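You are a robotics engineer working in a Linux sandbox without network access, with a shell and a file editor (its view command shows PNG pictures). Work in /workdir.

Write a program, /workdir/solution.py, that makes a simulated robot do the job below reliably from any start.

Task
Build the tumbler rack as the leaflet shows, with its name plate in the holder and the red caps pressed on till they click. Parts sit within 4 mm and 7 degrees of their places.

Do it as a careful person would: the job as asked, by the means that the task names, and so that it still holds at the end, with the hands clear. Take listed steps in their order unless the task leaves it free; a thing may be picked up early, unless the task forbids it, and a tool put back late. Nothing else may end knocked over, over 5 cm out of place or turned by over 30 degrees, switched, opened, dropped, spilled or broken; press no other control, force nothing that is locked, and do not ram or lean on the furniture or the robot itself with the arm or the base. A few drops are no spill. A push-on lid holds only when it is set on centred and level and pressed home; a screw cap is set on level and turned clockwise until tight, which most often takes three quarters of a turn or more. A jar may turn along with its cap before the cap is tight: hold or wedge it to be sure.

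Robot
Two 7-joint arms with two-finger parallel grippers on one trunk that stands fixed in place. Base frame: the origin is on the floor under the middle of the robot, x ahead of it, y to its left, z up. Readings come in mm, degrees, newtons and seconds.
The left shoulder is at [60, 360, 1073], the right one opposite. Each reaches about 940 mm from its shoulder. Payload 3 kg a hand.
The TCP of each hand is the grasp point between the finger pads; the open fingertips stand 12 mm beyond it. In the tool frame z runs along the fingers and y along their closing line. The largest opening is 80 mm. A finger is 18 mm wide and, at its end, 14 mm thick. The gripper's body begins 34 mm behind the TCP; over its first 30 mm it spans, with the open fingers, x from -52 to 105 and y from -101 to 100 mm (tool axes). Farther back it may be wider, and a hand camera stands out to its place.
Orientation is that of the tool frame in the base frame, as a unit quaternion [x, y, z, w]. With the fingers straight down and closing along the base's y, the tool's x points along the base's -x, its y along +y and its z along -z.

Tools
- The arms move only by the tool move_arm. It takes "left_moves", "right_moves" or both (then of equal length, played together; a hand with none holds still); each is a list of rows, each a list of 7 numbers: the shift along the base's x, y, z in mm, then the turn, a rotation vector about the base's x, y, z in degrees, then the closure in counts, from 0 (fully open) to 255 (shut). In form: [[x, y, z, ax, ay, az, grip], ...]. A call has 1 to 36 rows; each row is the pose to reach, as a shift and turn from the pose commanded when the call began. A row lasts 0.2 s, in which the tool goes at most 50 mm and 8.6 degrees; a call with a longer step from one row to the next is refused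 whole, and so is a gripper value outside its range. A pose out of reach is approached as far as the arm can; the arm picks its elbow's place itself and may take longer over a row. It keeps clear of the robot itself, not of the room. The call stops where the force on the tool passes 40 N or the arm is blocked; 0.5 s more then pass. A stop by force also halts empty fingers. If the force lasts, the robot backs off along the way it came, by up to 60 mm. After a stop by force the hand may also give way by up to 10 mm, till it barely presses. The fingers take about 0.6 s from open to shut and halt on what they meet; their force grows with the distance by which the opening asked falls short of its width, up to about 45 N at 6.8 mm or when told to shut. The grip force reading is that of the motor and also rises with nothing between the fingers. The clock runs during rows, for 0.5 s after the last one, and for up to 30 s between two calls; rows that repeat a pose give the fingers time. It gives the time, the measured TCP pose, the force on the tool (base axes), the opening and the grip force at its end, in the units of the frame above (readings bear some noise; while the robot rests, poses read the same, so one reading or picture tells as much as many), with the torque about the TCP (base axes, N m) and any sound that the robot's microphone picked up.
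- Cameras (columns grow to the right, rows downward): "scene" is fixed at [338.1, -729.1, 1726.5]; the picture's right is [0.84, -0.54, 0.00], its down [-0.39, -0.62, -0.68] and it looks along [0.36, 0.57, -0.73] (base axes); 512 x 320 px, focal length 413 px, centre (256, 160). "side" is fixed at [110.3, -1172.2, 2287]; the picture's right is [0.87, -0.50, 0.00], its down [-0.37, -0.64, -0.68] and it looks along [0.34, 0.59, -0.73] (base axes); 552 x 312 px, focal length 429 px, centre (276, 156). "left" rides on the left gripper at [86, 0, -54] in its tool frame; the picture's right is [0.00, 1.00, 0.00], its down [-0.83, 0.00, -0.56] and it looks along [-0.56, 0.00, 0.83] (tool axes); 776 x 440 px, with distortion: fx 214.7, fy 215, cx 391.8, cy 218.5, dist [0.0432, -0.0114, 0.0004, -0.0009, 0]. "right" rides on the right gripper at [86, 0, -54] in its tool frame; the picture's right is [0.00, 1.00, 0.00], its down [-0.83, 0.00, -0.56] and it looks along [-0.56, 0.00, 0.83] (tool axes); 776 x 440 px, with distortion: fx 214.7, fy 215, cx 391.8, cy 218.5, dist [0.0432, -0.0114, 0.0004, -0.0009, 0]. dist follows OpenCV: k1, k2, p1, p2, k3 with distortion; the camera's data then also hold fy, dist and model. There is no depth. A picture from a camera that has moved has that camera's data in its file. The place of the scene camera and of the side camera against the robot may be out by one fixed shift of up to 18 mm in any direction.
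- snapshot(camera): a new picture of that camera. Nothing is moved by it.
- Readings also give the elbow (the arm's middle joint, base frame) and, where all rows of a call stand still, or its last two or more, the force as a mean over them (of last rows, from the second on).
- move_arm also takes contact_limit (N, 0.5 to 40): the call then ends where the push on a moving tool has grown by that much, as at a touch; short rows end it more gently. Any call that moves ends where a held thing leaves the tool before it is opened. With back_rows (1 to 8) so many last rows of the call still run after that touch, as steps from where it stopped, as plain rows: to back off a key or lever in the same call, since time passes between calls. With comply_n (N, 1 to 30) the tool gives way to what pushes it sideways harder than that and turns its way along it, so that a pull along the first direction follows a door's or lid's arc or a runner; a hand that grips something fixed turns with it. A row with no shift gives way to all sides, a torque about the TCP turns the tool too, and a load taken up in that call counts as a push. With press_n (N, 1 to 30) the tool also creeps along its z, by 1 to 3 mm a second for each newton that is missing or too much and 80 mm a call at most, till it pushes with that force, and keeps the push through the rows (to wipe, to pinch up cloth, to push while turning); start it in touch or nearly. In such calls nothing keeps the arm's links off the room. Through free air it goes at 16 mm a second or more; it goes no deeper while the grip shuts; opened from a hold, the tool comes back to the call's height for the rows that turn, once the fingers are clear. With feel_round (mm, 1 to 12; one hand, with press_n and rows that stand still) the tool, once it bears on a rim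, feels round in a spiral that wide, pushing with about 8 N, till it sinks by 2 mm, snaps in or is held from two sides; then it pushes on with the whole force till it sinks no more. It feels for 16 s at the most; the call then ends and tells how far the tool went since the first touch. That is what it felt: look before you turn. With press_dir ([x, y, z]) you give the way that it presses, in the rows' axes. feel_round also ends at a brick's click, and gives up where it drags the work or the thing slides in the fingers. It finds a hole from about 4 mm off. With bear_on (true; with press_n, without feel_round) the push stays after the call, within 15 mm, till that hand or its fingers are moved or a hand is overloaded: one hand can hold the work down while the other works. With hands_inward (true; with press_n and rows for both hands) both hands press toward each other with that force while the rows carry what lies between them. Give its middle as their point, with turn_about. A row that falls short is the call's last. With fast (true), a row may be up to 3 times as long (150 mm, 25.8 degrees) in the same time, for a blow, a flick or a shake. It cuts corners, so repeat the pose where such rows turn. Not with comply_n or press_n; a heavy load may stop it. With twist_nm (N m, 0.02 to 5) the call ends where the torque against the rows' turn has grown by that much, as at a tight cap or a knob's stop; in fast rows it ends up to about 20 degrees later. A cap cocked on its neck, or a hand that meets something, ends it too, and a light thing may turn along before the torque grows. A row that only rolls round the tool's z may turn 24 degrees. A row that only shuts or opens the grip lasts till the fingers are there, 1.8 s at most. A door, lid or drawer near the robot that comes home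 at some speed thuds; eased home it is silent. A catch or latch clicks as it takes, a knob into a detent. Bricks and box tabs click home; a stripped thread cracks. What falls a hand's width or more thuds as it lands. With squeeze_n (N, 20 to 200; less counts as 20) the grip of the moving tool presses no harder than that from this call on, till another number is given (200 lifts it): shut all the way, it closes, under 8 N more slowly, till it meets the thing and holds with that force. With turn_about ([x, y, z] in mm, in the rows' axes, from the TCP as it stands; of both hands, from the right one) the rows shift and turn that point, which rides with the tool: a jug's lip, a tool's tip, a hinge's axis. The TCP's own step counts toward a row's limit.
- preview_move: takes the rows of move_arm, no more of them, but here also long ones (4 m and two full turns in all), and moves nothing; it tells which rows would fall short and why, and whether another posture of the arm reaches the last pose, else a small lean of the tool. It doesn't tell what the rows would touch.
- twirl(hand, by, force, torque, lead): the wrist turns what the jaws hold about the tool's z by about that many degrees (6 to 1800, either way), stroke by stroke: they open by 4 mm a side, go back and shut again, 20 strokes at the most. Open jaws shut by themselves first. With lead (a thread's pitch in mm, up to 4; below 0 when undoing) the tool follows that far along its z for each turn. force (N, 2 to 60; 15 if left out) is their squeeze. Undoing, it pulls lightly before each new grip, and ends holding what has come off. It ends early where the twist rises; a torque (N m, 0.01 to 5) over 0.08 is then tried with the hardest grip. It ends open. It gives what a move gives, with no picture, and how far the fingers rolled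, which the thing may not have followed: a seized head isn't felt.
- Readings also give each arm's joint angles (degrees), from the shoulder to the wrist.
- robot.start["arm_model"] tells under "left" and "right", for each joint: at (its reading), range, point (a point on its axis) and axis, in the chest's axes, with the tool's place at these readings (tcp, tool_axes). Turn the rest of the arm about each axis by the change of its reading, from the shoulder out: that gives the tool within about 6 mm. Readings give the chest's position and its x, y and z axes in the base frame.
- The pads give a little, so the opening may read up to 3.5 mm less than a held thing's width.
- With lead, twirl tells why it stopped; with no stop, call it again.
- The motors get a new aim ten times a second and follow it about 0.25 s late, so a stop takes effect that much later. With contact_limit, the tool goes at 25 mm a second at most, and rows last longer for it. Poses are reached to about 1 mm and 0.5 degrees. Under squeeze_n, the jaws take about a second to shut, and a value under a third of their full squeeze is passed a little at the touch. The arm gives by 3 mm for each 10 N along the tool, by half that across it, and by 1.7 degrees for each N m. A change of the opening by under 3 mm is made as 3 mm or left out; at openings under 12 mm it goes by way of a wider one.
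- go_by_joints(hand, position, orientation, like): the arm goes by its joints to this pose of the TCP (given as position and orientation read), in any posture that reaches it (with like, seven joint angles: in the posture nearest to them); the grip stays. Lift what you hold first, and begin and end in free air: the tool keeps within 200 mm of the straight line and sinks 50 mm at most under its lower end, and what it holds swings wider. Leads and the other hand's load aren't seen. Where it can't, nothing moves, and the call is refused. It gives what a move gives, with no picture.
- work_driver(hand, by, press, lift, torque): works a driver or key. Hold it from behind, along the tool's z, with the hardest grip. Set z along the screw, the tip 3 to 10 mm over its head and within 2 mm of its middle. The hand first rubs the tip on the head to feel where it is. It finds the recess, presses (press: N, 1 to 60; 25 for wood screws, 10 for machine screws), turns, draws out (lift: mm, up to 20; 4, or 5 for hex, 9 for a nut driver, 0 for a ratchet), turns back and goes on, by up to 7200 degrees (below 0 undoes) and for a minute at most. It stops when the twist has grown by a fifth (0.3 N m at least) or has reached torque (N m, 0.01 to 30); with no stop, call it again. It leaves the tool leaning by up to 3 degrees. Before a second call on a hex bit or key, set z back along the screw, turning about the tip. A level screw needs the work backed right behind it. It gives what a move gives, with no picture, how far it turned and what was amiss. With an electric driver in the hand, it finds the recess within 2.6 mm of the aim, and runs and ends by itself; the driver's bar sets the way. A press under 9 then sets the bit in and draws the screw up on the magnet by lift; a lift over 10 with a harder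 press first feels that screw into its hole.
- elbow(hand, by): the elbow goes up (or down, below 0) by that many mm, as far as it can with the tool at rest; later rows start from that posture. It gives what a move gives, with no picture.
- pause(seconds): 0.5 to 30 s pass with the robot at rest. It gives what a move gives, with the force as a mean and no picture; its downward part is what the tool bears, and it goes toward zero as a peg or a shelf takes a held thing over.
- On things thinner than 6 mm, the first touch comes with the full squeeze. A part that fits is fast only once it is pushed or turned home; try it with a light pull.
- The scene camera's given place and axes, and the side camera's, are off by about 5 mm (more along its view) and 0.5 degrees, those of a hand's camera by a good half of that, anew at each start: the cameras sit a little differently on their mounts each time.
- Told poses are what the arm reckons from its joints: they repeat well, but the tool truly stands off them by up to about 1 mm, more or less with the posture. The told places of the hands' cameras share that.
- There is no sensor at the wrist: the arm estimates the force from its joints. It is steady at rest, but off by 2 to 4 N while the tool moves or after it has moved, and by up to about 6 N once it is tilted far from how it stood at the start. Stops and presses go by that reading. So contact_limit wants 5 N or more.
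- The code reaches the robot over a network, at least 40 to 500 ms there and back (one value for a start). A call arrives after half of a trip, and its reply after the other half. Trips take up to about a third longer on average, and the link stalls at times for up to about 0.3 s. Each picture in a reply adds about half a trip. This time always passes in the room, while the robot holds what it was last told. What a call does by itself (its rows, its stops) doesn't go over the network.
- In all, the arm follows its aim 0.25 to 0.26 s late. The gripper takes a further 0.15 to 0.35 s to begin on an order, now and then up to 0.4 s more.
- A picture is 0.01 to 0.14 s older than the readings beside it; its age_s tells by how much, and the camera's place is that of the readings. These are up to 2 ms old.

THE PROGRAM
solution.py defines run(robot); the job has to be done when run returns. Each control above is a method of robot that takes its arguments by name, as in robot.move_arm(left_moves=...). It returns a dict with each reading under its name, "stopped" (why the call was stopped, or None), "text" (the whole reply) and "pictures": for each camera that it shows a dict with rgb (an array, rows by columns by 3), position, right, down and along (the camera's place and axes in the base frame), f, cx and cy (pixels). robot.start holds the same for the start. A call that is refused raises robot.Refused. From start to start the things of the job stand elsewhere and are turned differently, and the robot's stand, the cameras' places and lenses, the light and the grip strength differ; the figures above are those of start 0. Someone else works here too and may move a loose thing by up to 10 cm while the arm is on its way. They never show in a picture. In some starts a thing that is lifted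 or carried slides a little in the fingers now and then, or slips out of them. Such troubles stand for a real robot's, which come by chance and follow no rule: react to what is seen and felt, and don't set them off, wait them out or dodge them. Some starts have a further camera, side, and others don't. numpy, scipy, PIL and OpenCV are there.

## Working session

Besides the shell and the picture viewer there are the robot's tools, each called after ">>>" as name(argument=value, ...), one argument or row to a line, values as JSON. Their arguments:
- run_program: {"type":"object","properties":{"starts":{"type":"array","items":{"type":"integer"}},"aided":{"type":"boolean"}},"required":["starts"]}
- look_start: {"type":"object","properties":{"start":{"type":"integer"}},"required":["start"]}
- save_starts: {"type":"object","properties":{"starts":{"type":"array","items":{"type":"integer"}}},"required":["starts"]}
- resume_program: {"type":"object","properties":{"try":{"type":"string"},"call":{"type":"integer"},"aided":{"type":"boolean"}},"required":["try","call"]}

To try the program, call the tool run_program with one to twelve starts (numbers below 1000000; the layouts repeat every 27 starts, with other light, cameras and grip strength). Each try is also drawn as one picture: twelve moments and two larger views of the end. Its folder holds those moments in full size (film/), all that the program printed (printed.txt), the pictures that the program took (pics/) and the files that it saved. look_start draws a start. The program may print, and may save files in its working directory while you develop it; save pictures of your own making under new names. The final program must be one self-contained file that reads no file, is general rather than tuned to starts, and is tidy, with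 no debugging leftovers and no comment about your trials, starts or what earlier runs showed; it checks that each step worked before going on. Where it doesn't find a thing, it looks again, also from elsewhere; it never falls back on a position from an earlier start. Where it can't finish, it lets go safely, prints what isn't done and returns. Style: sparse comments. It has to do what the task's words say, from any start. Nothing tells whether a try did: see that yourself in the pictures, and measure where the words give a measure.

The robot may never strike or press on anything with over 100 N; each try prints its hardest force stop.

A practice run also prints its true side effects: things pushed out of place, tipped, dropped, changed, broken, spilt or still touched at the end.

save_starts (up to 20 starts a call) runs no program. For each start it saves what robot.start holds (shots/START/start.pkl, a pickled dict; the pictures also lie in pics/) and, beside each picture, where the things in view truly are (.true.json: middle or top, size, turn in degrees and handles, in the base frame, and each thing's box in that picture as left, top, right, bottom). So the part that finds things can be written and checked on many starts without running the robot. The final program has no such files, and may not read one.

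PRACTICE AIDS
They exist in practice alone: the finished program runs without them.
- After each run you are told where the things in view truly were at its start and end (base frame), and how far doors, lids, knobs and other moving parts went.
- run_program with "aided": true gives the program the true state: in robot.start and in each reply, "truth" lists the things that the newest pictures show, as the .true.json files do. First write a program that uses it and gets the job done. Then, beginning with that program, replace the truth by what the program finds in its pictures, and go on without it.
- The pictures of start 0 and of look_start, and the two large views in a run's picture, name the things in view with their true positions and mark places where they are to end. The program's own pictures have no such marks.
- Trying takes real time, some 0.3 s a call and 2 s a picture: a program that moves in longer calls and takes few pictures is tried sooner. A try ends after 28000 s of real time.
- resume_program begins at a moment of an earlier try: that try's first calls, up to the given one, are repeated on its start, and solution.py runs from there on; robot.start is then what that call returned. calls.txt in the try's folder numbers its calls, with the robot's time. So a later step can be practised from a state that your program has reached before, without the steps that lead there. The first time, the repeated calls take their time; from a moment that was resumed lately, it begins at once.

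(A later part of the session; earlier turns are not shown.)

```bash
cd /workdir && cat src/70*.py
```

```text
# ---------------------------------------------------------------- planning

Grasp = collections.namedtuple("Grasp", "pose width opening cost")  # pose: the tool in the part's frame
Plan = collections.namedtuple("Plan", "hand part grasp seat target next_grasp", defaults=[None] * 3)
STAND_OFF = 55


def skimming(point, heading, pitch):
    """A tool pose above the point, with the lowest corner of its fingertips at that height."""
    return raised(tool_at(point, heading, pitch), 15.3 * np.cos(np.radians(abs(pitch) - 36.2)))


def post_grasps():
    holds = ((82, 0, 22, 0), (82, 0, 12, 1), (91, 0, 9, 3), (80, 5, 16, 2), (78, 11, 10, 4),
             (58, 4, 16, 3), (58, 11, 10, 4), (30, 4, 16, 4), (34, 11, 10, 5))  # height, set back, play, cost
    skews = ((0, 28, 0), (45, 39.6, 3), (25, 37.2, 6), (65, 37.2, 6))  # heading, width, cost
    for side, pitch in itertools.product(range(0, 360, 90), [*range(-70, 71, 10), *wrap(np.arange(90, 271, 20))]):
        for (z, back, play, cost), (skew, width, extra) in itertools.product(holds, skews):
            yield Grasp(tool_at((0, 0, z), side + skew, pitch) @ shift(z=-back), width, width + play,
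                        cost + extra + min(abs(pitch), 90) / 30 + (pitch < 0))
        if abs(pitch) > 80:
            yield Grasp(tool_at((0, 0, 4), side, pitch) @ shift(z=-3), 16, 30, 10)


def cap_grasps():
    for heading, pitch, (rise, opening) in itertools.product(
            range(0, 360, 15), (0, 10, 20, 28, -20, -30, -35, -40, -45, -52), ((1.5, 52), (1.5, 42), (3.2, 44))):
        pose, cost = skimming((0, 0, rise), heading, pitch), abs(pitch) / 15 + (pitch < 0) + rise / 2 + (opening < 50)
        yield Grasp(pose, 34, opening, cost)
        yield Grasp(CAP.swung(X * 180) @ pose, 34, opening, cost + 4)
    for heading, back in itertools.product(range(0, 360, 15), (3, 8)):
        for pitch in (-120, -90, -60, 60, 90, 120):
            yield Grasp(tool_at((0, 0, 6), heading, pitch) @ shift(z=-back), 34, 46, 4 + back / 4)
        for roll in (-90, 90):
            yield Grasp(tool_at(CAP.middle, heading, 90) @ upright(0, 0, -back - 5, roll), 15, 25, 5 + back / 4)


def span_grasps(shape, offsets, spans):
    """Grasps of a flat part from edge to edge, for when it lies on a face."""
    depths = ((0, 0.6 - shape.high[1], 1), (0, -7, 0), (-5, -4, 1), (5, -4, 1), (-10, -7, 2), (10, -7, 2), (-16, -11, 3), (16, -11, 3))
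    for face, x, (heading, width), pitch, (skew, depth, cost) in itertools.product(
            (-90, 90), offsets, spans, (0, -20, 20, -35, 35), depths):
        frame = shift(x, 0, shape.middle[2]) @ turn(X * face) @ turn(Z * heading) @ turn(X * skew)
        yield Grasp(frame @ skimming((0, 0, depth), 0, pitch), width, width + 8, 4 + cost + abs(pitch) / 20 + abs(x) / 30)


def plate_grasps():
    for (heading, width), pitch in itertools.product(((0, 5), (90, 60), (180, 5), (270, 60)), range(-40, 41, 10)):
        yield Grasp(tool_at((0, 0, 42), heading, pitch), width, width + 16, abs(pitch) / 12 + width / 30)
    for heading, pitch in itertools.product((0, 180), range(0, 360, 20)):
        yield Grasp(tool_at(PLATE.middle, heading, pitch) @ shift(z=-23), 5, 17, 5)
    yield from span_grasps(PLATE, (0,), ((0, 50), (90, 60), (180, 50), (270, 60)))


def panel_grasps(shape):
    width, top = shape.size[1:]
    for x, heading, pitch in itertools.product((0, -18, 18, -60, 60), (0, 180), range(-40, 41, 10)):
        yield Grasp(tool_at((x, 0, top - 10 + abs(pitch) / 10), heading, pitch), width, 16, abs(pitch) / 12 + abs(x) / 25)
    for point, heading, pitch in itertools.product(face_band(104, 3, top - 3, 26), (0, 180), range(0, 360, 22)):
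        yield Grasp(tool_at(point, heading, pitch), width, 16, 5 + abs(point[0]) / 40)
    yield from span_grasps(shape, (0, -18, 18, -58, 58, -77, 77, -96, 96), ((0, top), (180, top)))


@functools.cache
def grasps(shape):
    """The ways to hold a shape, best first."""
    found = panel_grasps(shape) if shape in PANELS else {POST: post_grasps, CAP: cap_grasps, PLATE: plate_grasps}[shape]()
    palm = hand_boxes(OPEN)[8:]
    return sorted((g for g in found if clearance(placed(g.pose, palm), shape.boxes, 3) > 2), key=lambda g: g.cost)


def ways_round(shape):
    return [turn(Z * yaw) for yaw in range(0, 360, shape.period or 15)]


def way_out(tool):
    """The direction in which open fingers best leave what lies between them."""
    closing = tool[:3, 1]
    return unit(Z - closing * closing[2]) if abs(closing[2]) < 0.7 and tool[2, 2] < -0.1 else -tool[:3, 2]


def swept(tool, gap, direction):
    return join(placed(moved(tool, direction * by), hand_boxes(gap)) for by in (0, 12, 30, STAND_OFF))


def strain(hand, tool):
    """What a tool pose costs the arm; infinite where it is out of reach."""
    reach = spare_reach(hand, tool)
    if reach < 5 or tool[2, 2] > 0.2 or reach > 400:
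        return np.inf
    twist, roll = wrist_angles(hand, tool)
    return 25 / (reach + 3) + 25 / (164 - abs(roll)) + (twist / 90) ** 4 if abs(roll) < 156 and twist < 120 else np.inf


def fingertip_at(point, heading, lean):
    """A tool pose whose shut fingertips touch the point from above."""
    tool = moved(tool_at(point, heading), np.r_[0, 0, 0, lean])
    return tool @ shift(*np.clip(20 * tool[2, :3], -1, 1) * (9, 12, 12.3))


def route(hand, start, goal, body, things, laden):
    """Rows that lead over the things to a goal; a load is kept low, if need be by a way round."""
    def over(vias):
        poses = np.array([start] + way(hand, [start, *vias, goal], 9, 2.6))
        lowest = np.full(len(poses), min(start[2, 3], goal[2, 3])) if laden else poses[:, 2, 3].copy()
        poses[:, 2, 3], heights = 0, lowest.copy()
        boxes = np.array([placed(pose, body) for pose in poses])
        blocked = np.arange(len(poses))
        while len(blocked) and heights.max() < 1100:
            lifted = boxes[blocked]
            lifted[:, :, 0, 2] += heights[blocked, None]
            blocked = blocked[clearances(join(lifted), things, margin).reshape(len(blocked), -1).min(1) < margin]
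            heights[blocked] += 8
        heights[[0, -1]] = np.maximum(heights[[0, -1]], (start[2, 3], goal[2, 3]))
        apart = abs(np.subtract.outer(*[np.arange(len(poses))] * 2))
        poses[:, 2, 3] = (heights - 15 * np.maximum(apart - 3, 0)).max(1)
        strained = vias and max(strain(hand, pose) for pose in poses) == np.inf
        return np.inf if strained else (poses[:, 2, 3] - lowest + 40).sum(), list(poses)

    stride, margin = (28, 14) if laden else (45, 22)
    if close_to(start, goal, 15, 8):
        return way(hand, [start, goal])
    halfway = way(hand, [start, goal], 5, 2)
    halfway = halfway[len(halfway) // 2]
    detours = [[moved(halfway, np.r_[x - halfway[0, 3], y, 0])] for x in (640, 720, 800) for y in (-90, 0, 90)]
    poses = min(map(over, [[]] + detours * laden), key=lambda option: option[0])[1]
    rows = poses[:1]
    for pose, following in zip(poses[1:], poses[2:]):
        if not close_to(rows[-1], following, stride, 8):
            rows.append(pose)
    return halting(hand, [start, poses[0]], stride) + rows[1:] + poses[-1:] * 2 + way(hand, [poses[-1], goal], stride)


def cheapest(branches):
    """The cheapest plan, with its cost, in a tree whose forks are iterators of (added cost, branch)."""
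    order = itertools.count()
    queue = [(0.0, next(order), branches)]
    while queue:
        cost, _, branch = heapq.heappop(queue)
        if isinstance(branch, Plan):
            return cost, branch
        for extra, further in branch:
            if extra < np.inf:
                heapq.heappush(queue, (cost + extra, next(order), further))
    return np.inf, None


class Planner:
    """Finds how to get a part to a seat: straight, by way of the table, or by way of the other hand."""

    def __init__(self, scene, shape, shunned):
        self.scene, self.shape, self.shunned = scene, shape, shunned
        home = SHOULDER["left" if shape in PANELS else "right"]
        self.seats = sorted(scene.open_seats(shape), key=lambda seat: -norm(apply(scene.floor, seat.middle) - home))
        self.solid = join([scene.ground, scene.rack_boxes()])
        self.others = functools.cache(lambda part: join([scene.fixtures] + [p.boxes for p in scene.loose if p is not part]))
        self.spots, self.takers, self.pushers = map(functools.cache, (self.find_spots, self.find_takers, self.find_pushers))

    def effort(self, hand, tool):
        return strain(hand, tool) + 8 * sum(close_to(tool, pose, 10, 14) for pose in self.shunned[hand])

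    def crowding(self, boxes, part):
        if clearance(boxes, self.solid, 2) < 0.3:
            return np.inf
        room = clearance(boxes, self.others(part), 12)
        return (12 - room) ** 2 / 30 if room > 0.5 else np.inf

    def picks(self, parts, then):
        def reach(plan):
            tool = plan.part.pose @ plan.grasp.pose
            yield self.effort(plan.hand, tool), room(plan, tool)

        def room(plan, tool):
            boxes = swept(tool, plan.grasp.opening, way_out(tool))
            if way_out(tool)[2] < 0.99:
                boxes = join([boxes, swept(tool, plan.grasp.width, Z)])
            yield self.crowding(boxes, plan.part), then(plan)

        for part, hand, grasp in itertools.product(parts, HANDS, grasps(self.shape)):
            yield grasp.cost, reach(Plan(hand, part, grasp))

    def onward(self, plan):
        yield 0, self.to_seats(plan)
        yield 5, self.to_spots(plan)
        yield 12, self.to_other_hand(plan)

    def to_place(self, plan, seat, pose):
        def room(target):
            boxes = swept(target @ plan.grasp.pose, plan.grasp.width + 14, Z)
            yield self.crowding(boxes, plan.part), plan._replace(seat=seat, target=target)

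        for target in pose @ ways_round(self.shape) if plan.grasp.pose[2, 2] < -0.15 else ():
            swing = abs(wrap(yaw_of(target @ inv(plan.part.pose))))
            yield self.effort(plan.hand, target @ plan.grasp.pose) + swing / 200, room(target)

    def to_seats(self, plan):
        for rank, seat in enumerate(self.seats):
            yield 7 * rank ** 0.5, self.to_place(plan, seat, self.scene.floor @ seat.pose)

    def to_spots(self, plan):
        for cost, spot in self.spots(plan.part):
            yield cost, self.to_place(plan, None, spot)

    def find_spots(self, part):
        """Free places to stand a part on, each with the cost of taking it on from there."""
        scene, shape = self.scene, self.shape
        spots = []
        for x, y in [(0, 0), *itertools.product((-90, -40, 10), (-290, -240, -190, 190, 240))]:
            middle = scene.floor[:3, 3] + (x, y, 0)
            levels = scene.level(middle + CORNERS * 22)
            for yaw in {POST: (0, 30, 60), CAP: (0,)}.get(shape, ()):
                spot = upright(*middle[:2], levels[0], yaw_of(scene.floor) + yaw)
                if not np.ptp(levels) and clearance(placed(spot, grown(shape.boxes, [22, 22, -1])), scene.screens()) > 0:
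                    spots.append((cheapest(self.picks([Part(shape, spot)], self.to_seats))[0] + 2 * (x < -50), spot))
        return spots

    def find_takers(self, hand, part):
        """The grasps with which a hand may take a part over, each with the cost of going on with it."""
        costs = [grasp.cost + min(15, cheapest(self.to_seats(Plan(hand, part, grasp)))[0]) for grasp in grasps(self.shape)[:80]]
        return sorted(zip(costs, grasps(self.shape)), key=lambda taker: taker[0])

    def to_other_hand(self, plan):
        def room(grasp):
            return swept(grasp.pose, min(grasp.width + 20, OPEN), -grasp.pose[:3, 2])

        giver = room(plan.grasp)
        takers = (taker for taker in self.takers(OTHER[plan.hand], plan.part) if clearance(giver, room(taker[1]), 9) > 8)
        for cost, grasp in itertools.islice(takers, 4):
            yield cost, self.meetings(plan._replace(next_grasp=grasp))

    def find_pushers(self, part):
        """The ways to set shut fingertips on a part, best first."""
        length = np.eye(3)[self.shape.size.argmax()] * self.shape.size.max()
        leans = [-pitch * turn(Z * toward)[:3, 1] for pitch in (15, 24, 31, 38, 48) for toward in (-70, -30, 0, 30, 70)] + [0 * Y]
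        pushers = []
        for share in (0,) if self.shape is CAP else (0, -0.25, 0.25):
            above = apply(part.pose, self.shape.middle + share * length) + 300 * Z
            point = above - Z * free_sight(above, -Z[None], part.boxes)
            for hand, heading, lean in itertools.product(HANDS, range(0, 360, 15), leans):
                tool = fingertip_at(point, heading, lean)
                cost = self.effort(hand, tool) + 4 * abs(share) + norm(lean) / 20
                if cost < np.inf and self.crowding(swept(tool, 0, Z), part) < np.inf:
                    pushers.append((cost, hand, tool))
        return sorted(pushers, key=lambda pusher: pusher[0])

    def shoves(self, parts):
        """Plans that drag a part under the fingertips to where it can be taken."""
        def slide(part, step):
            shares = np.linspace(0, 1, int(norm(step) / 12) + 2)
            things = join([self.solid, self.others(part)])
            path = join(placed(moved(part.pose, step * share), self.shape.boxes) for share in shares)
            if (clearances(things, path, 0) < clearances(things, part.boxes, 0) - 1.5).any():
                return
            target = moved(part.pose, step)
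            flat = rested(self.shape, target, self.scene.level)
            target = flat if clearance(placed(flat, self.shape.boxes), things) > -2 else target
            for cost, hand, tool in self.pushers(part)[:150]:
                if strain(hand, moved(tool, step)) < np.inf and self.crowding(
                        join(placed(moved(tool, step * share), hand_boxes(0)) for share in shares), part) < np.inf:
                    yield cost, prospects(Plan(hand, part, Grasp(inv(part.pose) @ tool, 0, 0, 0), target=moved(part.pose, step)), target)
                    return

        def prospects(plan, target):
            scene = copy.copy(self.scene)
            scene.loose = [part for part in scene.loose if part is not plan.part]
            after, part = Planner(scene, self.shape, self.shunned), Part(self.shape, target)
            cost = cheapest(after.picks([part], after.onward))[0]
            yield min(cost / 8, 10 + abs(part.middle[0] - 680) / 10), plan

        for part, heading, distance in itertools.product(parts, range(0, 360, 15), (30, 60, 100, 150, 200)):
            step = turn(Z * heading)[:3, 0] * distance
            if (apply(inv(self.scene.corner), part.middle + step)[:2] > 35).all() and (part.middle + step)[0] < 900:
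                yield distance / 50, slide(part, step)

    def meetings(self, plan):
        """Poses in the air at which both hands can hold the part, each coming from its own side."""
        def room(target):
            limbs = [join([placed(target @ pose, hand_boxes(OPEN)[8:]), arm_boxes(hand, target @ pose)]) for hand, pose in holds.items()]
            if clearance(*limbs) > 5 and clearance(join(limbs + [placed(target, self.shape.boxes)]), things) > 25:
                yield 0, plan._replace(target=target)

        holds = {plan.hand: plan.grasp.pose, OTHER[plan.hand]: plan.next_grasp.pose}
        things = self.scene.screens(plan.part)
        square_on = shift(*-self.shape.middle)
        between = apply(holds["left"], -207 * Z) - apply(holds["right"], -207 * Z)
        square_on = turn(Rotation.align_vectors([Y], [between])[0].as_rotvec(degrees=True)) @ square_on
        y = self.scene.floor[1, 3] - (0 if self.shape in PANELS else 200)
        for z, yaw, roll in itertools.product((950, 1030), (0, -30, 30), range(0, 360, 20)):
            target = upright(680, y, z, yaw) @ turn(Y * roll) @ square_on
            yield sum(self.effort(hand, target @ pose) + 1 + (target @ pose)[2, 2] for hand, pose in holds.items()) / 3, room(target)
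```

```bash
cd /workdir && cat src/80*.py
```

```text
# ---------------------------------------------------------------- the job

PARK = {hand: tool_at((540, 430 * side, 1010)) for hand, side in SIDE.items()}
LOOKOUTS = ((620, 180, 20), (750, 240, 95), (770, 440, 20), (800, 280, -10), (610, 20, 0), (740, 90, 55), (620, 380, 30))
STEPS = (PLATE, POST, WALL, LOWER, UPPER, CAP)
HOVER = 12.0
CAP_PRESS = 30.0


def lookout(hand, x, y, inward, z=985):
    return tool_at((x, y * SIDE[hand], z), -inward * SIDE[hand])


class Builder:
    def __init__(self, robot):
        self.arms = Arms(robot)
        self.scene = Scene(self.arms)
        self.held = {}  # the part in a hand, posed in the tool's frame
        self.shunned = {hand: [] for hand in HANDS}  # tool poses that did not work
        self.last_seen = np.zeros(3)

    # Getting about

    def body(self, hand):
        held = self.held.get(hand)
        gap = max(self.arms.gap(hand), self.arms.opening[hand])
        return join([hand_boxes(round(gap)), box(-9, 9, -gap / 2, gap / 2, -34, 12), held.boxes if held else NO_BOXES])

    def route(self, hand, goal):
        """The rows to a pose, and the room that hand and arm take along them."""
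        body = self.body(hand)
        rows = route(hand, self.arms.aim[hand], goal, body, join([self.scene.ground, self.scene.screens()]), hand in self.held)
        return rows, join([placed(pose, body) for pose in rows] + [arm_boxes(hand, pose) for pose in rows])

    def park(self, hand):
        if not close_to(self.arms.aim[hand], PARK[hand], 15, 10):
            self.check(self.arms.play({hand: self.route(hand, PARK[hand])[0]}))
            self.arms.unwind(hand)

    def travel(self, hand, goal, felt=0):
        """Goes to a pose; the last felt millimetres down to it are gone by touch."""
        rows, room = self.route(hand, raised(goal, felt))
        if clearance(room, self.arms.boxes(OTHER[hand])) < 25:
            self.park(OTHER[hand])
        self.check(self.arms.play({hand: rows}))
        if not close_to(self.arms.tool(hand), rows[-1], 5, 3):
            self.shunned[hand].append(goal)
            raise Setback(f"the {hand} arm fell short")
        if felt:
            self.check(self.arms.move(hand, goal, contact_limit=9))

    def check(self, stopped, expected=False):
        """Raises a setback if a held part is gone or if a move ended early where that is not expected."""
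        for hand, held in list(self.held.items()):
            self.last_seen = apply(self.arms.tool(hand), held.middle)
            if self.arms.gap(hand) < 2 or "left the tool" in (stopped or ""):
                del self.held[hand]
                raise Setback(f"the {held.shape.name} slipped out")
        if stopped and not expected:
            raise Setback("an arm was stopped")

    # Looking round

    def look_from(self, hand, pose):
        self.arms.opening[hand] = OPEN
        self.travel(hand, pose)
        return self.scene.look(hand)

    def watch(self, hand, point):
        """A picture by this hand of the point, taken along the other hand's closing line if it can be."""
        arms = self.arms
        other = OTHER[hand]
        closing = arms.tool(other)[:3, 1]
        busy = join([arms.boxes(other), placed(arms.tool(other), self.body(other))])
        things = self.scene.screens()
        choices = []
        for heading, distance, height in itertools.product(range(-135, 136, 15), (190, 230, 280), (50, 90, 140)):
            ahead = turn(Z * heading)[:3, 0]
            tool = tool_at(point - distance * ahead + height * Z, heading, 30)
            cost = (strain(hand, tool) - 5 * abs(ahead @ closing) + (distance + height) / 50
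                    + norm(step_between(arms.aim[hand], tool)) / 300)
            choices.append((cost, tool))
        for cost, tool in sorted(choices, key=lambda choice: choice[0]):
            room = join([placed(tool, hand_boxes(OPEN)), arm_boxes(hand, tool)])
            if cost < np.inf and min(clearance(room, busy), clearance(room, things)) > 35:
                rows, room = self.route(hand, tool)
                if clearance(room, busy) > 25 and arms.can_follow(hand, [tool]):
                    arms.opening[hand] = OPEN
                    self.check(arms.play({hand: rows}))
                    return [self.scene.look(hand)]
        return []

    def survey(self, attempt):
        scene, views = self.scene, []
        for x, y, inward in LOOKOUTS[:4]:
            poses = {hand: [lookout(hand, x - 20 * attempt, y, inward, 985 + 12 * attempt)] * 2 for hand in HANDS}
            self.check(self.arms.move_both(poses))
            views += [scene.look(hand) for hand in HANDS]
        scene.map_table(views)
        scene.find_in_stands(views)
        self.last_seen = scene.mats["right"][:3, 3]
        for shape in (POST, CAP):
            scene.find_scattered(shape, [view for view in views if view.hand == "right"], self.last_seen, 330)

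    def seek(self, shape):
        """Looks from ever more places, and ever farther round, until all parts of this shape are found."""
        scene, views = self.scene, []
        places = sorted(((hand, lookout(hand, *place)) for hand in HANDS for place in LOOKOUTS),
                        key=lambda place: norm(apply(place[1], -40 * X) - self.last_seen))
        for count, radius in ((3, 230), (5, 330), (8, 500), (14, 1200)):
            for hand, pose in sorted(places[len(views):count], key=lambda place: place[0]):
                views.append(self.look_from(hand, pose))
            with contextlib.suppress(Setback):
                scene.register(min(views, key=lambda view: norm(view.eye - scene.floor[:3, 3])), scene.floor[:3, 3])
            scene.forget_absent(views)
            scene.find_in_stands(views)
            scene.find_scattered(shape, views, self.last_seen, radius)
            if not scene.missing(shape):
                return

    # Handling the parts

    def drag(self, hand, start, end, force):
        """Sets the fingertips on a thing and draws it along, a little too far as the arm gives."""
        arms = self.arms
        self.travel(hand, raised(start, 10))
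        arms.move(hand, raised(start, -4), contact_limit=6)
        lead = 5 * unit(step_between(start, end)[:3]) + Z * (arms.aim[hand][2, 3] - start[2, 3])
        arms.move(hand, moved(end, lead), stride=7, press_n=force, press_dir=[0, 0, -1])
        arms.move_exactly(hand, raised(arms.tool(hand), 110))

    def shove(self, plan):
        self.arms.opening[plan.hand] = 0
        self.drag(plan.hand, plan.part.pose @ plan.grasp.pose, plan.target @ plan.grasp.pose, 7)
        self.shunned[plan.hand].append(plan.part.pose @ plan.grasp.pose)
        self.scene.loose.remove(plan.part)
        self.last_seen = apply(plan.target, plan.part.shape.middle)

    def draw_floor_near(self):
        """Slides the floor under the fingertips to where both arms reach all of it."""
        scene, arms = self.scene, self.arms
        for _ in range(4):
            goal = scene.work_place()
            off = step_between(scene.floor, goal)
            LOG('floor off', off)  # DEV
            if -10 < off[0] < 6 and abs(off[1]) < 12 and abs(off[5]) < 6:
                return
            hand = "left" if scene.floor[1, 3] > -30 else "right"
            spot = inv(goal) @ tool_at(goal[:3, 3] + [-2 * GRID, 0, FLOOR_TOP + 12])
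            arms.opening[hand] = 4 * GRID - 10
            self.travel(hand, raised(scene.floor @ spot, 110))
            scene.register(scene.look(hand), scene.floor[:3, 3])
            self.drag(hand, scene.floor @ spot, goal @ spot, 10)
            scene.floor = goal
            scene.register(scene.look(hand), scene.floor[:3, 3])

    def reachable(self, hand, *poses):
        """Asks the robot whether the arm gets to each pose in turn; one that it does not get to is shunned."""
        path = []
        for pose in poses:
            path += [raised(pose, STAND_OFF), pose, raised(pose, STAND_OFF)]
            if not self.arms.can_follow(hand, path):
                self.shunned[hand] += [pose] * 3
                return False
        return True

    def choose(self, shape):
        """The best plan for the part in hand, or else for a loose one."""
        for _ in range(12):
            planner = Planner(self.scene, shape, self.shunned)
            ways = planner.picks(self.scene.at_hand(shape), planner.onward)
            for hand, held in self.held.items():
                grasp = Grasp(inv(held.pose), round(self.arms.gap(hand)), OPEN, 0)
                ways = planner.onward(Plan(hand, Part(shape, self.arms.tool(hand) @ held.pose), grasp))
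            cost, plan = cheapest(ways)
            if not plan and not self.held:
                cost, plan = cheapest(planner.shoves(self.scene.at_hand(shape)))
            if not plan:
                break
            pick, place = plan.part.pose @ plan.grasp.pose, plan.target @ plan.grasp.pose
            LOG('PLAN' if not self.held else ' plan', shape.name, plan.hand, cost, 'from', plan.part.pose, 'to', plan.target, 'seat' if plan.seat else 'HANDOVER' if plan.next_grasp else 'SPOT' if plan.grasp.width else 'SHOVE', 'grasp', plan.grasp.pose[:3, 3], plan.grasp[1:3], lean_and_heading(plan.hand, pick).round(), lean_and_heading(plan.hand, place).round(), spare_reach(plan.hand, pick), spare_reach(plan.hand, place))  # DEV
            self.park(OTHER[plan.hand])
            if self.reachable(plan.hand, *[pick] * (not self.held), place):
                return plan
        raise Setback(f"no way is found to bring a {shape.name} to its place")

    def straddle(self, plan):
        """Tool poses that bring the fingers round a part; one that barely fits is first pushed by one finger."""
        tool = plan.part.pose @ plan.grasp.pose
        if plan.grasp.opening <= OPEN:
            return [tool]
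        side = 1 if plan.grasp.pose[2, 1] * plan.grasp.pose[2, 2] < 0 else -1
        tip = shift(0, side * 52, 12)
        return [tool @ shift(y=side * out) @ tip @ turn(X * side * roll) @ inv(tip) for roll, out in ((5, 3), (5, -1.5), (0, -3))]

    def take(self, plan):
        scene, arms = self.scene, self.arms
        hand, part, grasp = plan[:3]
        out, self.last_seen = way_out(part.pose @ grasp.pose), part.middle
        arms.opening[hand] = min(grasp.opening, OPEN)
        self.travel(hand, moved(part.pose @ grasp.pose, out * STAND_OFF))
        scene.confirm(scene.look(hand), part)
        tool, *further = self.straddle(plan)
        self.shunned[hand].append(tool)
        above = min(max((corners(part.boxes) - tool[:3, 3]) @ out) + 22, STAND_OFF - 5)
        self.check(arms.move(hand, moved(tool, out * above), stride=15))
        stopped = arms.move_exactly(hand, moved(tool, out * (above - 3)), tool, contact_limit=8)
        self.check(stopped, expected=close_to(tool, arms.tool(hand), 2.5, 2))
        if further:
            self.check(arms.play({hand: halting(hand, [arms.aim[hand], *further])}))
        self.seize(hand, part, grasp)
        self.shunned[hand].pop()
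        scene.loose.remove(part)
        self.check(arms.nudge(hand, Z * 28, stride=10))

    def seize(self, hand, part, grasp):
        arms = self.arms
        arms.grip(hand, 0)
        if not max(0.65 * grasp.width - 1, grasp.width - 14) < arms.gap(hand) < grasp.width + 4:
            raise Setback(f"the fingers missed the {part.shape.name}")
        self.held[hand] = Part(part.shape, clamped(part.shape, inv(arms.tool(hand)) @ part.pose, arms.gap(hand)))

    def release(self, hand, direction=None):
        arms = self.arms
        self.held.pop(hand, None)
        arms.grip(hand, arms.gap(hand) + 13)
        direction = way_out(arms.tool(hand)) if direction is None else direction
        arms.move_exactly(hand, moved(arms.tool(hand), 65 * direction), stride=20)

    def measure_held(self, hand, views, play=0.3):
        held, tool = self.held[hand], self.arms.tool(hand)
        fit = fit_held(held.shape, held.pose, tool, self.arms.gap(hand), views, self.scene.screens(), play)
        LOG('  held', fit.score, np.array(fit.scores) * 100, fit.count, step_between(held.pose @ shift(*held.shape.middle), inv(tool) @ fit.pose @ shift(*held.shape.middle)), fit.doubt, fit.state[6:])  # DEV
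        if fit.score > 0.45:
            held.pose = inv(tool) @ fit.pose
        return fit

    def hand_over(self, plan):
        arms, scene = self.arms, self.scene
        giver, taker, grasp = plan.hand, OTHER[plan.hand], plan.next_grasp
        held, waiting = self.held[giver], plan.target @ grasp.pose @ shift(z=-STAND_OFF)
        self.travel(giver, plan.target @ plan.grasp.pose)
        path = [waiting @ shift(z=-60), waiting]
        if not arms.can_follow(taker, path + [plan.target @ grasp.pose]):
            self.shunned[taker] += [plan.target @ grasp.pose] * 3
            return
        arms.opening[taker] = min(grasp.width + 20, OPEN)
        self.check(arms.play({taker: halting(taker, [arms.aim[taker], *path])}))
        fit = self.measure_held(giver, [scene.look(giver), scene.look(taker)], play=1.2)
        if close_to(fit.pose @ grasp.pose, plan.target @ grasp.pose, 12, 8):
            part = Part(held.shape, moved(fit.pose, fit.state[9:]))
            self.check(arms.move_exactly(taker, part.pose @ grasp.pose @ shift(z=-35)))
            self.check(arms.move_exactly(taker, part.pose @ grasp.pose, contact_limit=8))
            self.seize(taker, part, grasp)
            self.release(giver, -arms.tool(giver)[:3, 2])
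            giver, taker = taker, giver
        self.check(arms.nudge(taker, -80 * arms.tool(taker)[:3, 2]))

    def sight(self, hand, point, watched):
        """Measures the held part against the rack, and returns the rack's pose as this hand has it."""
        scene, held, tool = self.scene, self.held[hand], self.arms.tool(hand)
        views = self.watch(OTHER[hand], apply(tool, held.middle)) if watched else []
        views.append(scene.look(hand))
        floors = [scene.register(view, point, grown(placed(tool, held.boxes), 3)) for view in views]
        for view, floor in zip(views, floors):
            view.camera = floors[-1] @ inv(floor) @ view.camera
        self.measure_held(hand, views)
        return floors[-1]

    def height_over(self, hand, target):
        return (self.arms.tool(hand) @ self.held[hand].pose)[2, 3] - target[2, 3]

    def lower(self, hand, target, depth):
        arms, goal = self.arms, target @ inv(self.held[hand].pose)
        self.check(arms.move_exactly(hand, raised(goal, depth + 9), raised(goal, depth + 5)))
        self.check(arms.move_exactly(hand, raised(goal, depth + 2), raised(goal, -3), contact_limit=10), expected=True)
        LOG('  lowered', step_between(target, arms.tool(hand) @ self.held[hand].pose))  # DEV

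    def press(self, hand, force):
        self.check(self.arms.play({hand: [self.arms.aim[hand]] * 8}, press_n=force, press_dir=[0, 0, -1]), expected=True)

    def insert(self, plan):
        scene, arms = self.scene, self.arms
        hand, seat = plan.hand, plan.seat
        held, place, planned = self.held[hand], inv(scene.floor) @ plan.target, plan.target @ plan.grasp.pose
        self.travel(hand, raised(planned, seat.depth + HOVER), felt=10)
        target = self.sight(hand, plan.target[:3, 3] + Z * seat.depth, seat.tries or seat.shape.period == 180) @ place
        seat.tries += 1
        if not close_to(target @ inv(held.pose), planned, 10, 7):
            return
        arms.heard = ""
        self.lower(hand, target, seat.depth)
        if seat.shape is CAP and self.height_over(hand, target) < seat.depth - 2:
            self.press(hand, CAP_PRESS)
            LOG('  pressed', step_between(target, arms.tool(hand) @ held.pose), 'click' in arms.heard)  # DEV
        short = self.height_over(hand, target)
        if short > 3:
            self.check(arms.move_exactly(hand, raised(arms.tool(hand), seat.depth + HOVER - short), stride=15))
            return
        self.release(hand)
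        self.verify(hand, seat)

    def verify(self, hand, seat):
        scene, views = self.scene, []
        point, room = apply(scene.floor, seat.middle), placed(scene.floor, seat.boxes)
        for look in (lambda: [scene.look(hand)], lambda: self.watch(OTHER[hand], point)):
            views += [scene.align(view, point, room) for view in look()]
            part, off = scene.inspect(views, seat)
            if off < 3:
                seat.filled = True
                return
        scene.loose += [part] if part else []
        raise Setback(f"the {seat.shape.name} is not in its place")

    def set_down(self, plan):
        self.travel(plan.hand, raised(plan.target @ plan.grasp.pose, 25))
        self.measure_held(plan.hand, [self.scene.look(plan.hand)])
        self.lower(plan.hand, plan.target, 5)
        self.release(plan.hand)
        self.scene.loose.append(Part(plan.part.shape, plan.target))

    def back_off(self):
        """Frees the hands after a setback."""
        arms, things = self.arms, join([self.scene.ground, self.scene.screens()])
        for hand in HANDS:
            if hand in self.held:
                self.check(arms.move_exactly(hand, raised(arms.tool(hand), 35), stride=15))
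                self.measure_held(hand, [self.scene.look(hand)])
            elif arms.opening[hand] == 0 or clearance(placed(arms.tool(hand), self.body(hand)), things) < 10:
                self.release(hand)

    def advance(self, shape):
        if not self.held and self.scene.missing(shape):
            self.seek(shape)
        plan = self.choose(shape)
        if not plan.grasp.width:
            self.shove(plan)
        elif not self.held:
            self.take(plan)
        elif plan.seat:
            self.insert(plan)
        elif plan.next_grasp:
            self.hand_over(plan)
        else:
            self.set_down(plan)

    def build(self):
        scene = self.scene
        if os.path.exists('/workdir/resume.pkl') and self.arms.reading['time_s'] > 1:  # DEV
            LOG.restore(scene, pickle.load(open('/workdir/resume.pkl', 'rb')))  # DEV
        if scene.floor is None:
            self.survey(0)
            LOG.mark(scene)  # DEV
        if not any(seat.filled for seat in scene.seats):
            self.draw_floor_near()
        for shape in STEPS:
            self.last_seen = scene.mats["left" if shape in PANELS else "right"][:3, 3]
            setbacks = 0
            for _ in range(40):
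                if not scene.open_seats(shape):
                    break
                if not self.held: LOG.mark(scene)  # DEV
                try:
                    self.advance(shape)
                except Setback as setback:
                    print(f"Setback: {setback}.")
                    LOG('SETBACK', setback)  # DEV
                    setbacks += 1
                    if setbacks > 3: return
                    self.back_off()


def run(robot):
    robot = LOG.start(robot)  # DEV
    builder = Builder(robot)
    builder.build()
    for hand in HANDS:
        builder.park(hand)
    undone = [seat.shape.name for seat in builder.scene.seats if not seat.filled]
    print("Not done: " + ", ".join(undone) if undone else "The rack is built.")
```

```bash
cd /workdir && cat lg.sh; cat dev/L.py; cat dev/short.py; grep -n "pressed" runs/015_start0/log.txt runs/018_start0/log.txt runs/019_start19/log.txt
```

```text
#!/bin/sh
# lg.sh run [from to]: brief log ; with range shows moves too
f=$(ls -d /workdir/runs/$1*)/log.txt
if [ -z "$2" ]; then grep -v -e "view #" -e "^      #" -e register -e "^ plan" -e confirm $f | sed -e 's/  */ /g' -e 's/\[ /[/g' | cut -c1-${W:-230}
else awk -v a=$2 -v b=$3 '/#[0-9]+/{match($0,/#[0-9]+/); n=substr($0,RSTART+1,RLENGTH-1)+0} n>=a&&n<=b' $f | sed -e 's/  */ /g' -e 's/\[ /[/g' -e 's/; the commanded pose.*//' | cut -c1-${W:-250}; fi
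import glob,pickle,os,time,sys,json
from PIL import Image, ImageDraw
_src=''.join(open(f).read() for f in sorted(glob.glob('/workdir/src/[0-9]*.py')))
open('/workdir/dev/_all.py','w').write(_src)
from _all import *
np.set_printoptions(suppress=True,precision=2,linewidth=200)
from cam import load,stack
def told(p):
    T=np.eye(4); T[:3,:3]=Rotation.from_matrix(np.c_[p['right'],p['down'],p['along']]).as_matrix(); T[:3,3]=p['position']; return T
def toolp(p):
    T=np.eye(4); T[:3,:3]=Rotation.from_quat(p['quat']).as_matrix(); T[:3,3]=p['tcp']; return T
def draw(view,items,s=2,crop=None,screens=NO_BOXES,flip=True):
    im=Image.fromarray(view.picture['rgb']); im=im.resize((int(im.width*s),int(im.height*s)),Image.BICUBIC); d=ImageDraw.Draw(im)
    for sh,pose in items:
        i=visible_edges(view,sh,pose,screens)
        if not len(i): continue
        t=Trace(view,sh,pose,i,2); m,st=t.misses(pose)
        for (u,v),mm in zip((t.pixels+.5)*s,m): d.rectangle([u-1,v-1,u,v],fill=(0,255,255) if abs(mm)<.8 else (255,0,255))
    if crop is not None: im=im.crop([int(c*s) for c in crop])
    return im.rotate(180) if flip and view.rgb.shape[1]==776 else im
def pic(view):
    p=dict(view.picture); p['position']=view.eye; p['right'],p['down'],p['along']=view.camera[:3,:3].T; return p
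def rel(a,b): return step_between(np.eye(4),inv(a)@b)

def dl(run,pat='*'):
    return [dict(pickle.load(open(f,'rb')),file=os.path.basename(f)) for f in sorted(glob.glob('/workdir/runs/%s/d*_%s.pkl'%(run,pat)))]
def truth(s):
    out={}
    for f in glob.glob('/workdir/shots/%d/pics/*.true.json'%s):
        for t in json.load(open(f))['things']: out[(t['name'],tuple(t['centre']) if 'centre' in t else tuple(t.get('top',())))]=t
    return list(out.values())
def grid(ims,out,cols=2,labels=None):
    W=max(i.width for i in ims);H=max(i.height for i in ims)
    M=Image.new('RGB',(W*cols,H*((len(ims)+cols-1)//cols)))
    for k,i in enumerate(ims):
        i=i.copy()
        if labels: ImageDraw.Draw(i).text((4,2),str(labels[k]),fill=(255,255,0),font_size=18,stroke_width=2,stroke_fill=(0,0,0))
        M.paste(i,((k%cols)*W,(k//cols)*H))
    M.save(out)
def img(d,s=1):
    im=Image.fromarray(d['picture']['rgb']).rotate(180); return im.resize((int(im.width*s),int(im.height*s)),Image.LANCZOS) if s!=1 else im
SURV=[0,4,9,11,13,16,17,18,19,21,23,24]
def mkview(d,mount=None):
    return View(d['picture'],d['tool']@mount if mount is not None else told(d['picture']),join([placed(d['tool'],grown(hand_boxes(d['gap'])[:8],3)),d['other']]))
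SHAPES={s.name:s for s in (POST,WALL,LOWER,UPPER,PLATE,CAP)}
def rundir(run): return glob.glob('/workdir/runs/%s*'%run)[0]
def vlist(run): return sorted(int(os.path.basename(f)[1:-4]) for f in glob.glob(rundir(run)+'/v*.pkl'))
def vw(run,n):
    d=pickle.load(open(rundir(run)+'/v%03d.pkl'%n,'rb'))
    pics=sorted((f for f in glob.glob(rundir(run)+'/pics/*.png')),key=lambda f:int(os.path.basename(f).split('_')[0]))
    vs=vlist(run); f=pics[len(pics)-len(vs)+vs.index(n)]; assert d['hand'] in f
    v=View(dict(d['picture'],rgb=np.array(Image.open(f).convert('RGB'))),d['camera'],d['screens']); v.hand,v.tool,v.gap,v.state,v.n=d['hand'],d['tool'],d['gap'],d['state'],n
    return v
def mkscene(state,arms=None):
    sc=Scene(arms); LOG.restore(sc,state); return sc
def mark(run,n): return mkscene(pickle.load(open(rundir(run)+'/m%03d.pkl'%n,'rb')))

STEPS = (POST, CAP)
runs/019_start19/log.txt:122:  pressed [ 1.5 -1.3  2.2 -0.4 -0.2 -0.1] False
runs/019_start19/log.txt:167:  pressed [ 3.9  1.4 -1.2  0.5 -0.9  0.1] False
runs/019_start19/log.txt:193:  pressed [ 1.   1.6 -1.6  0.1 -0.3 -0.1] False
```

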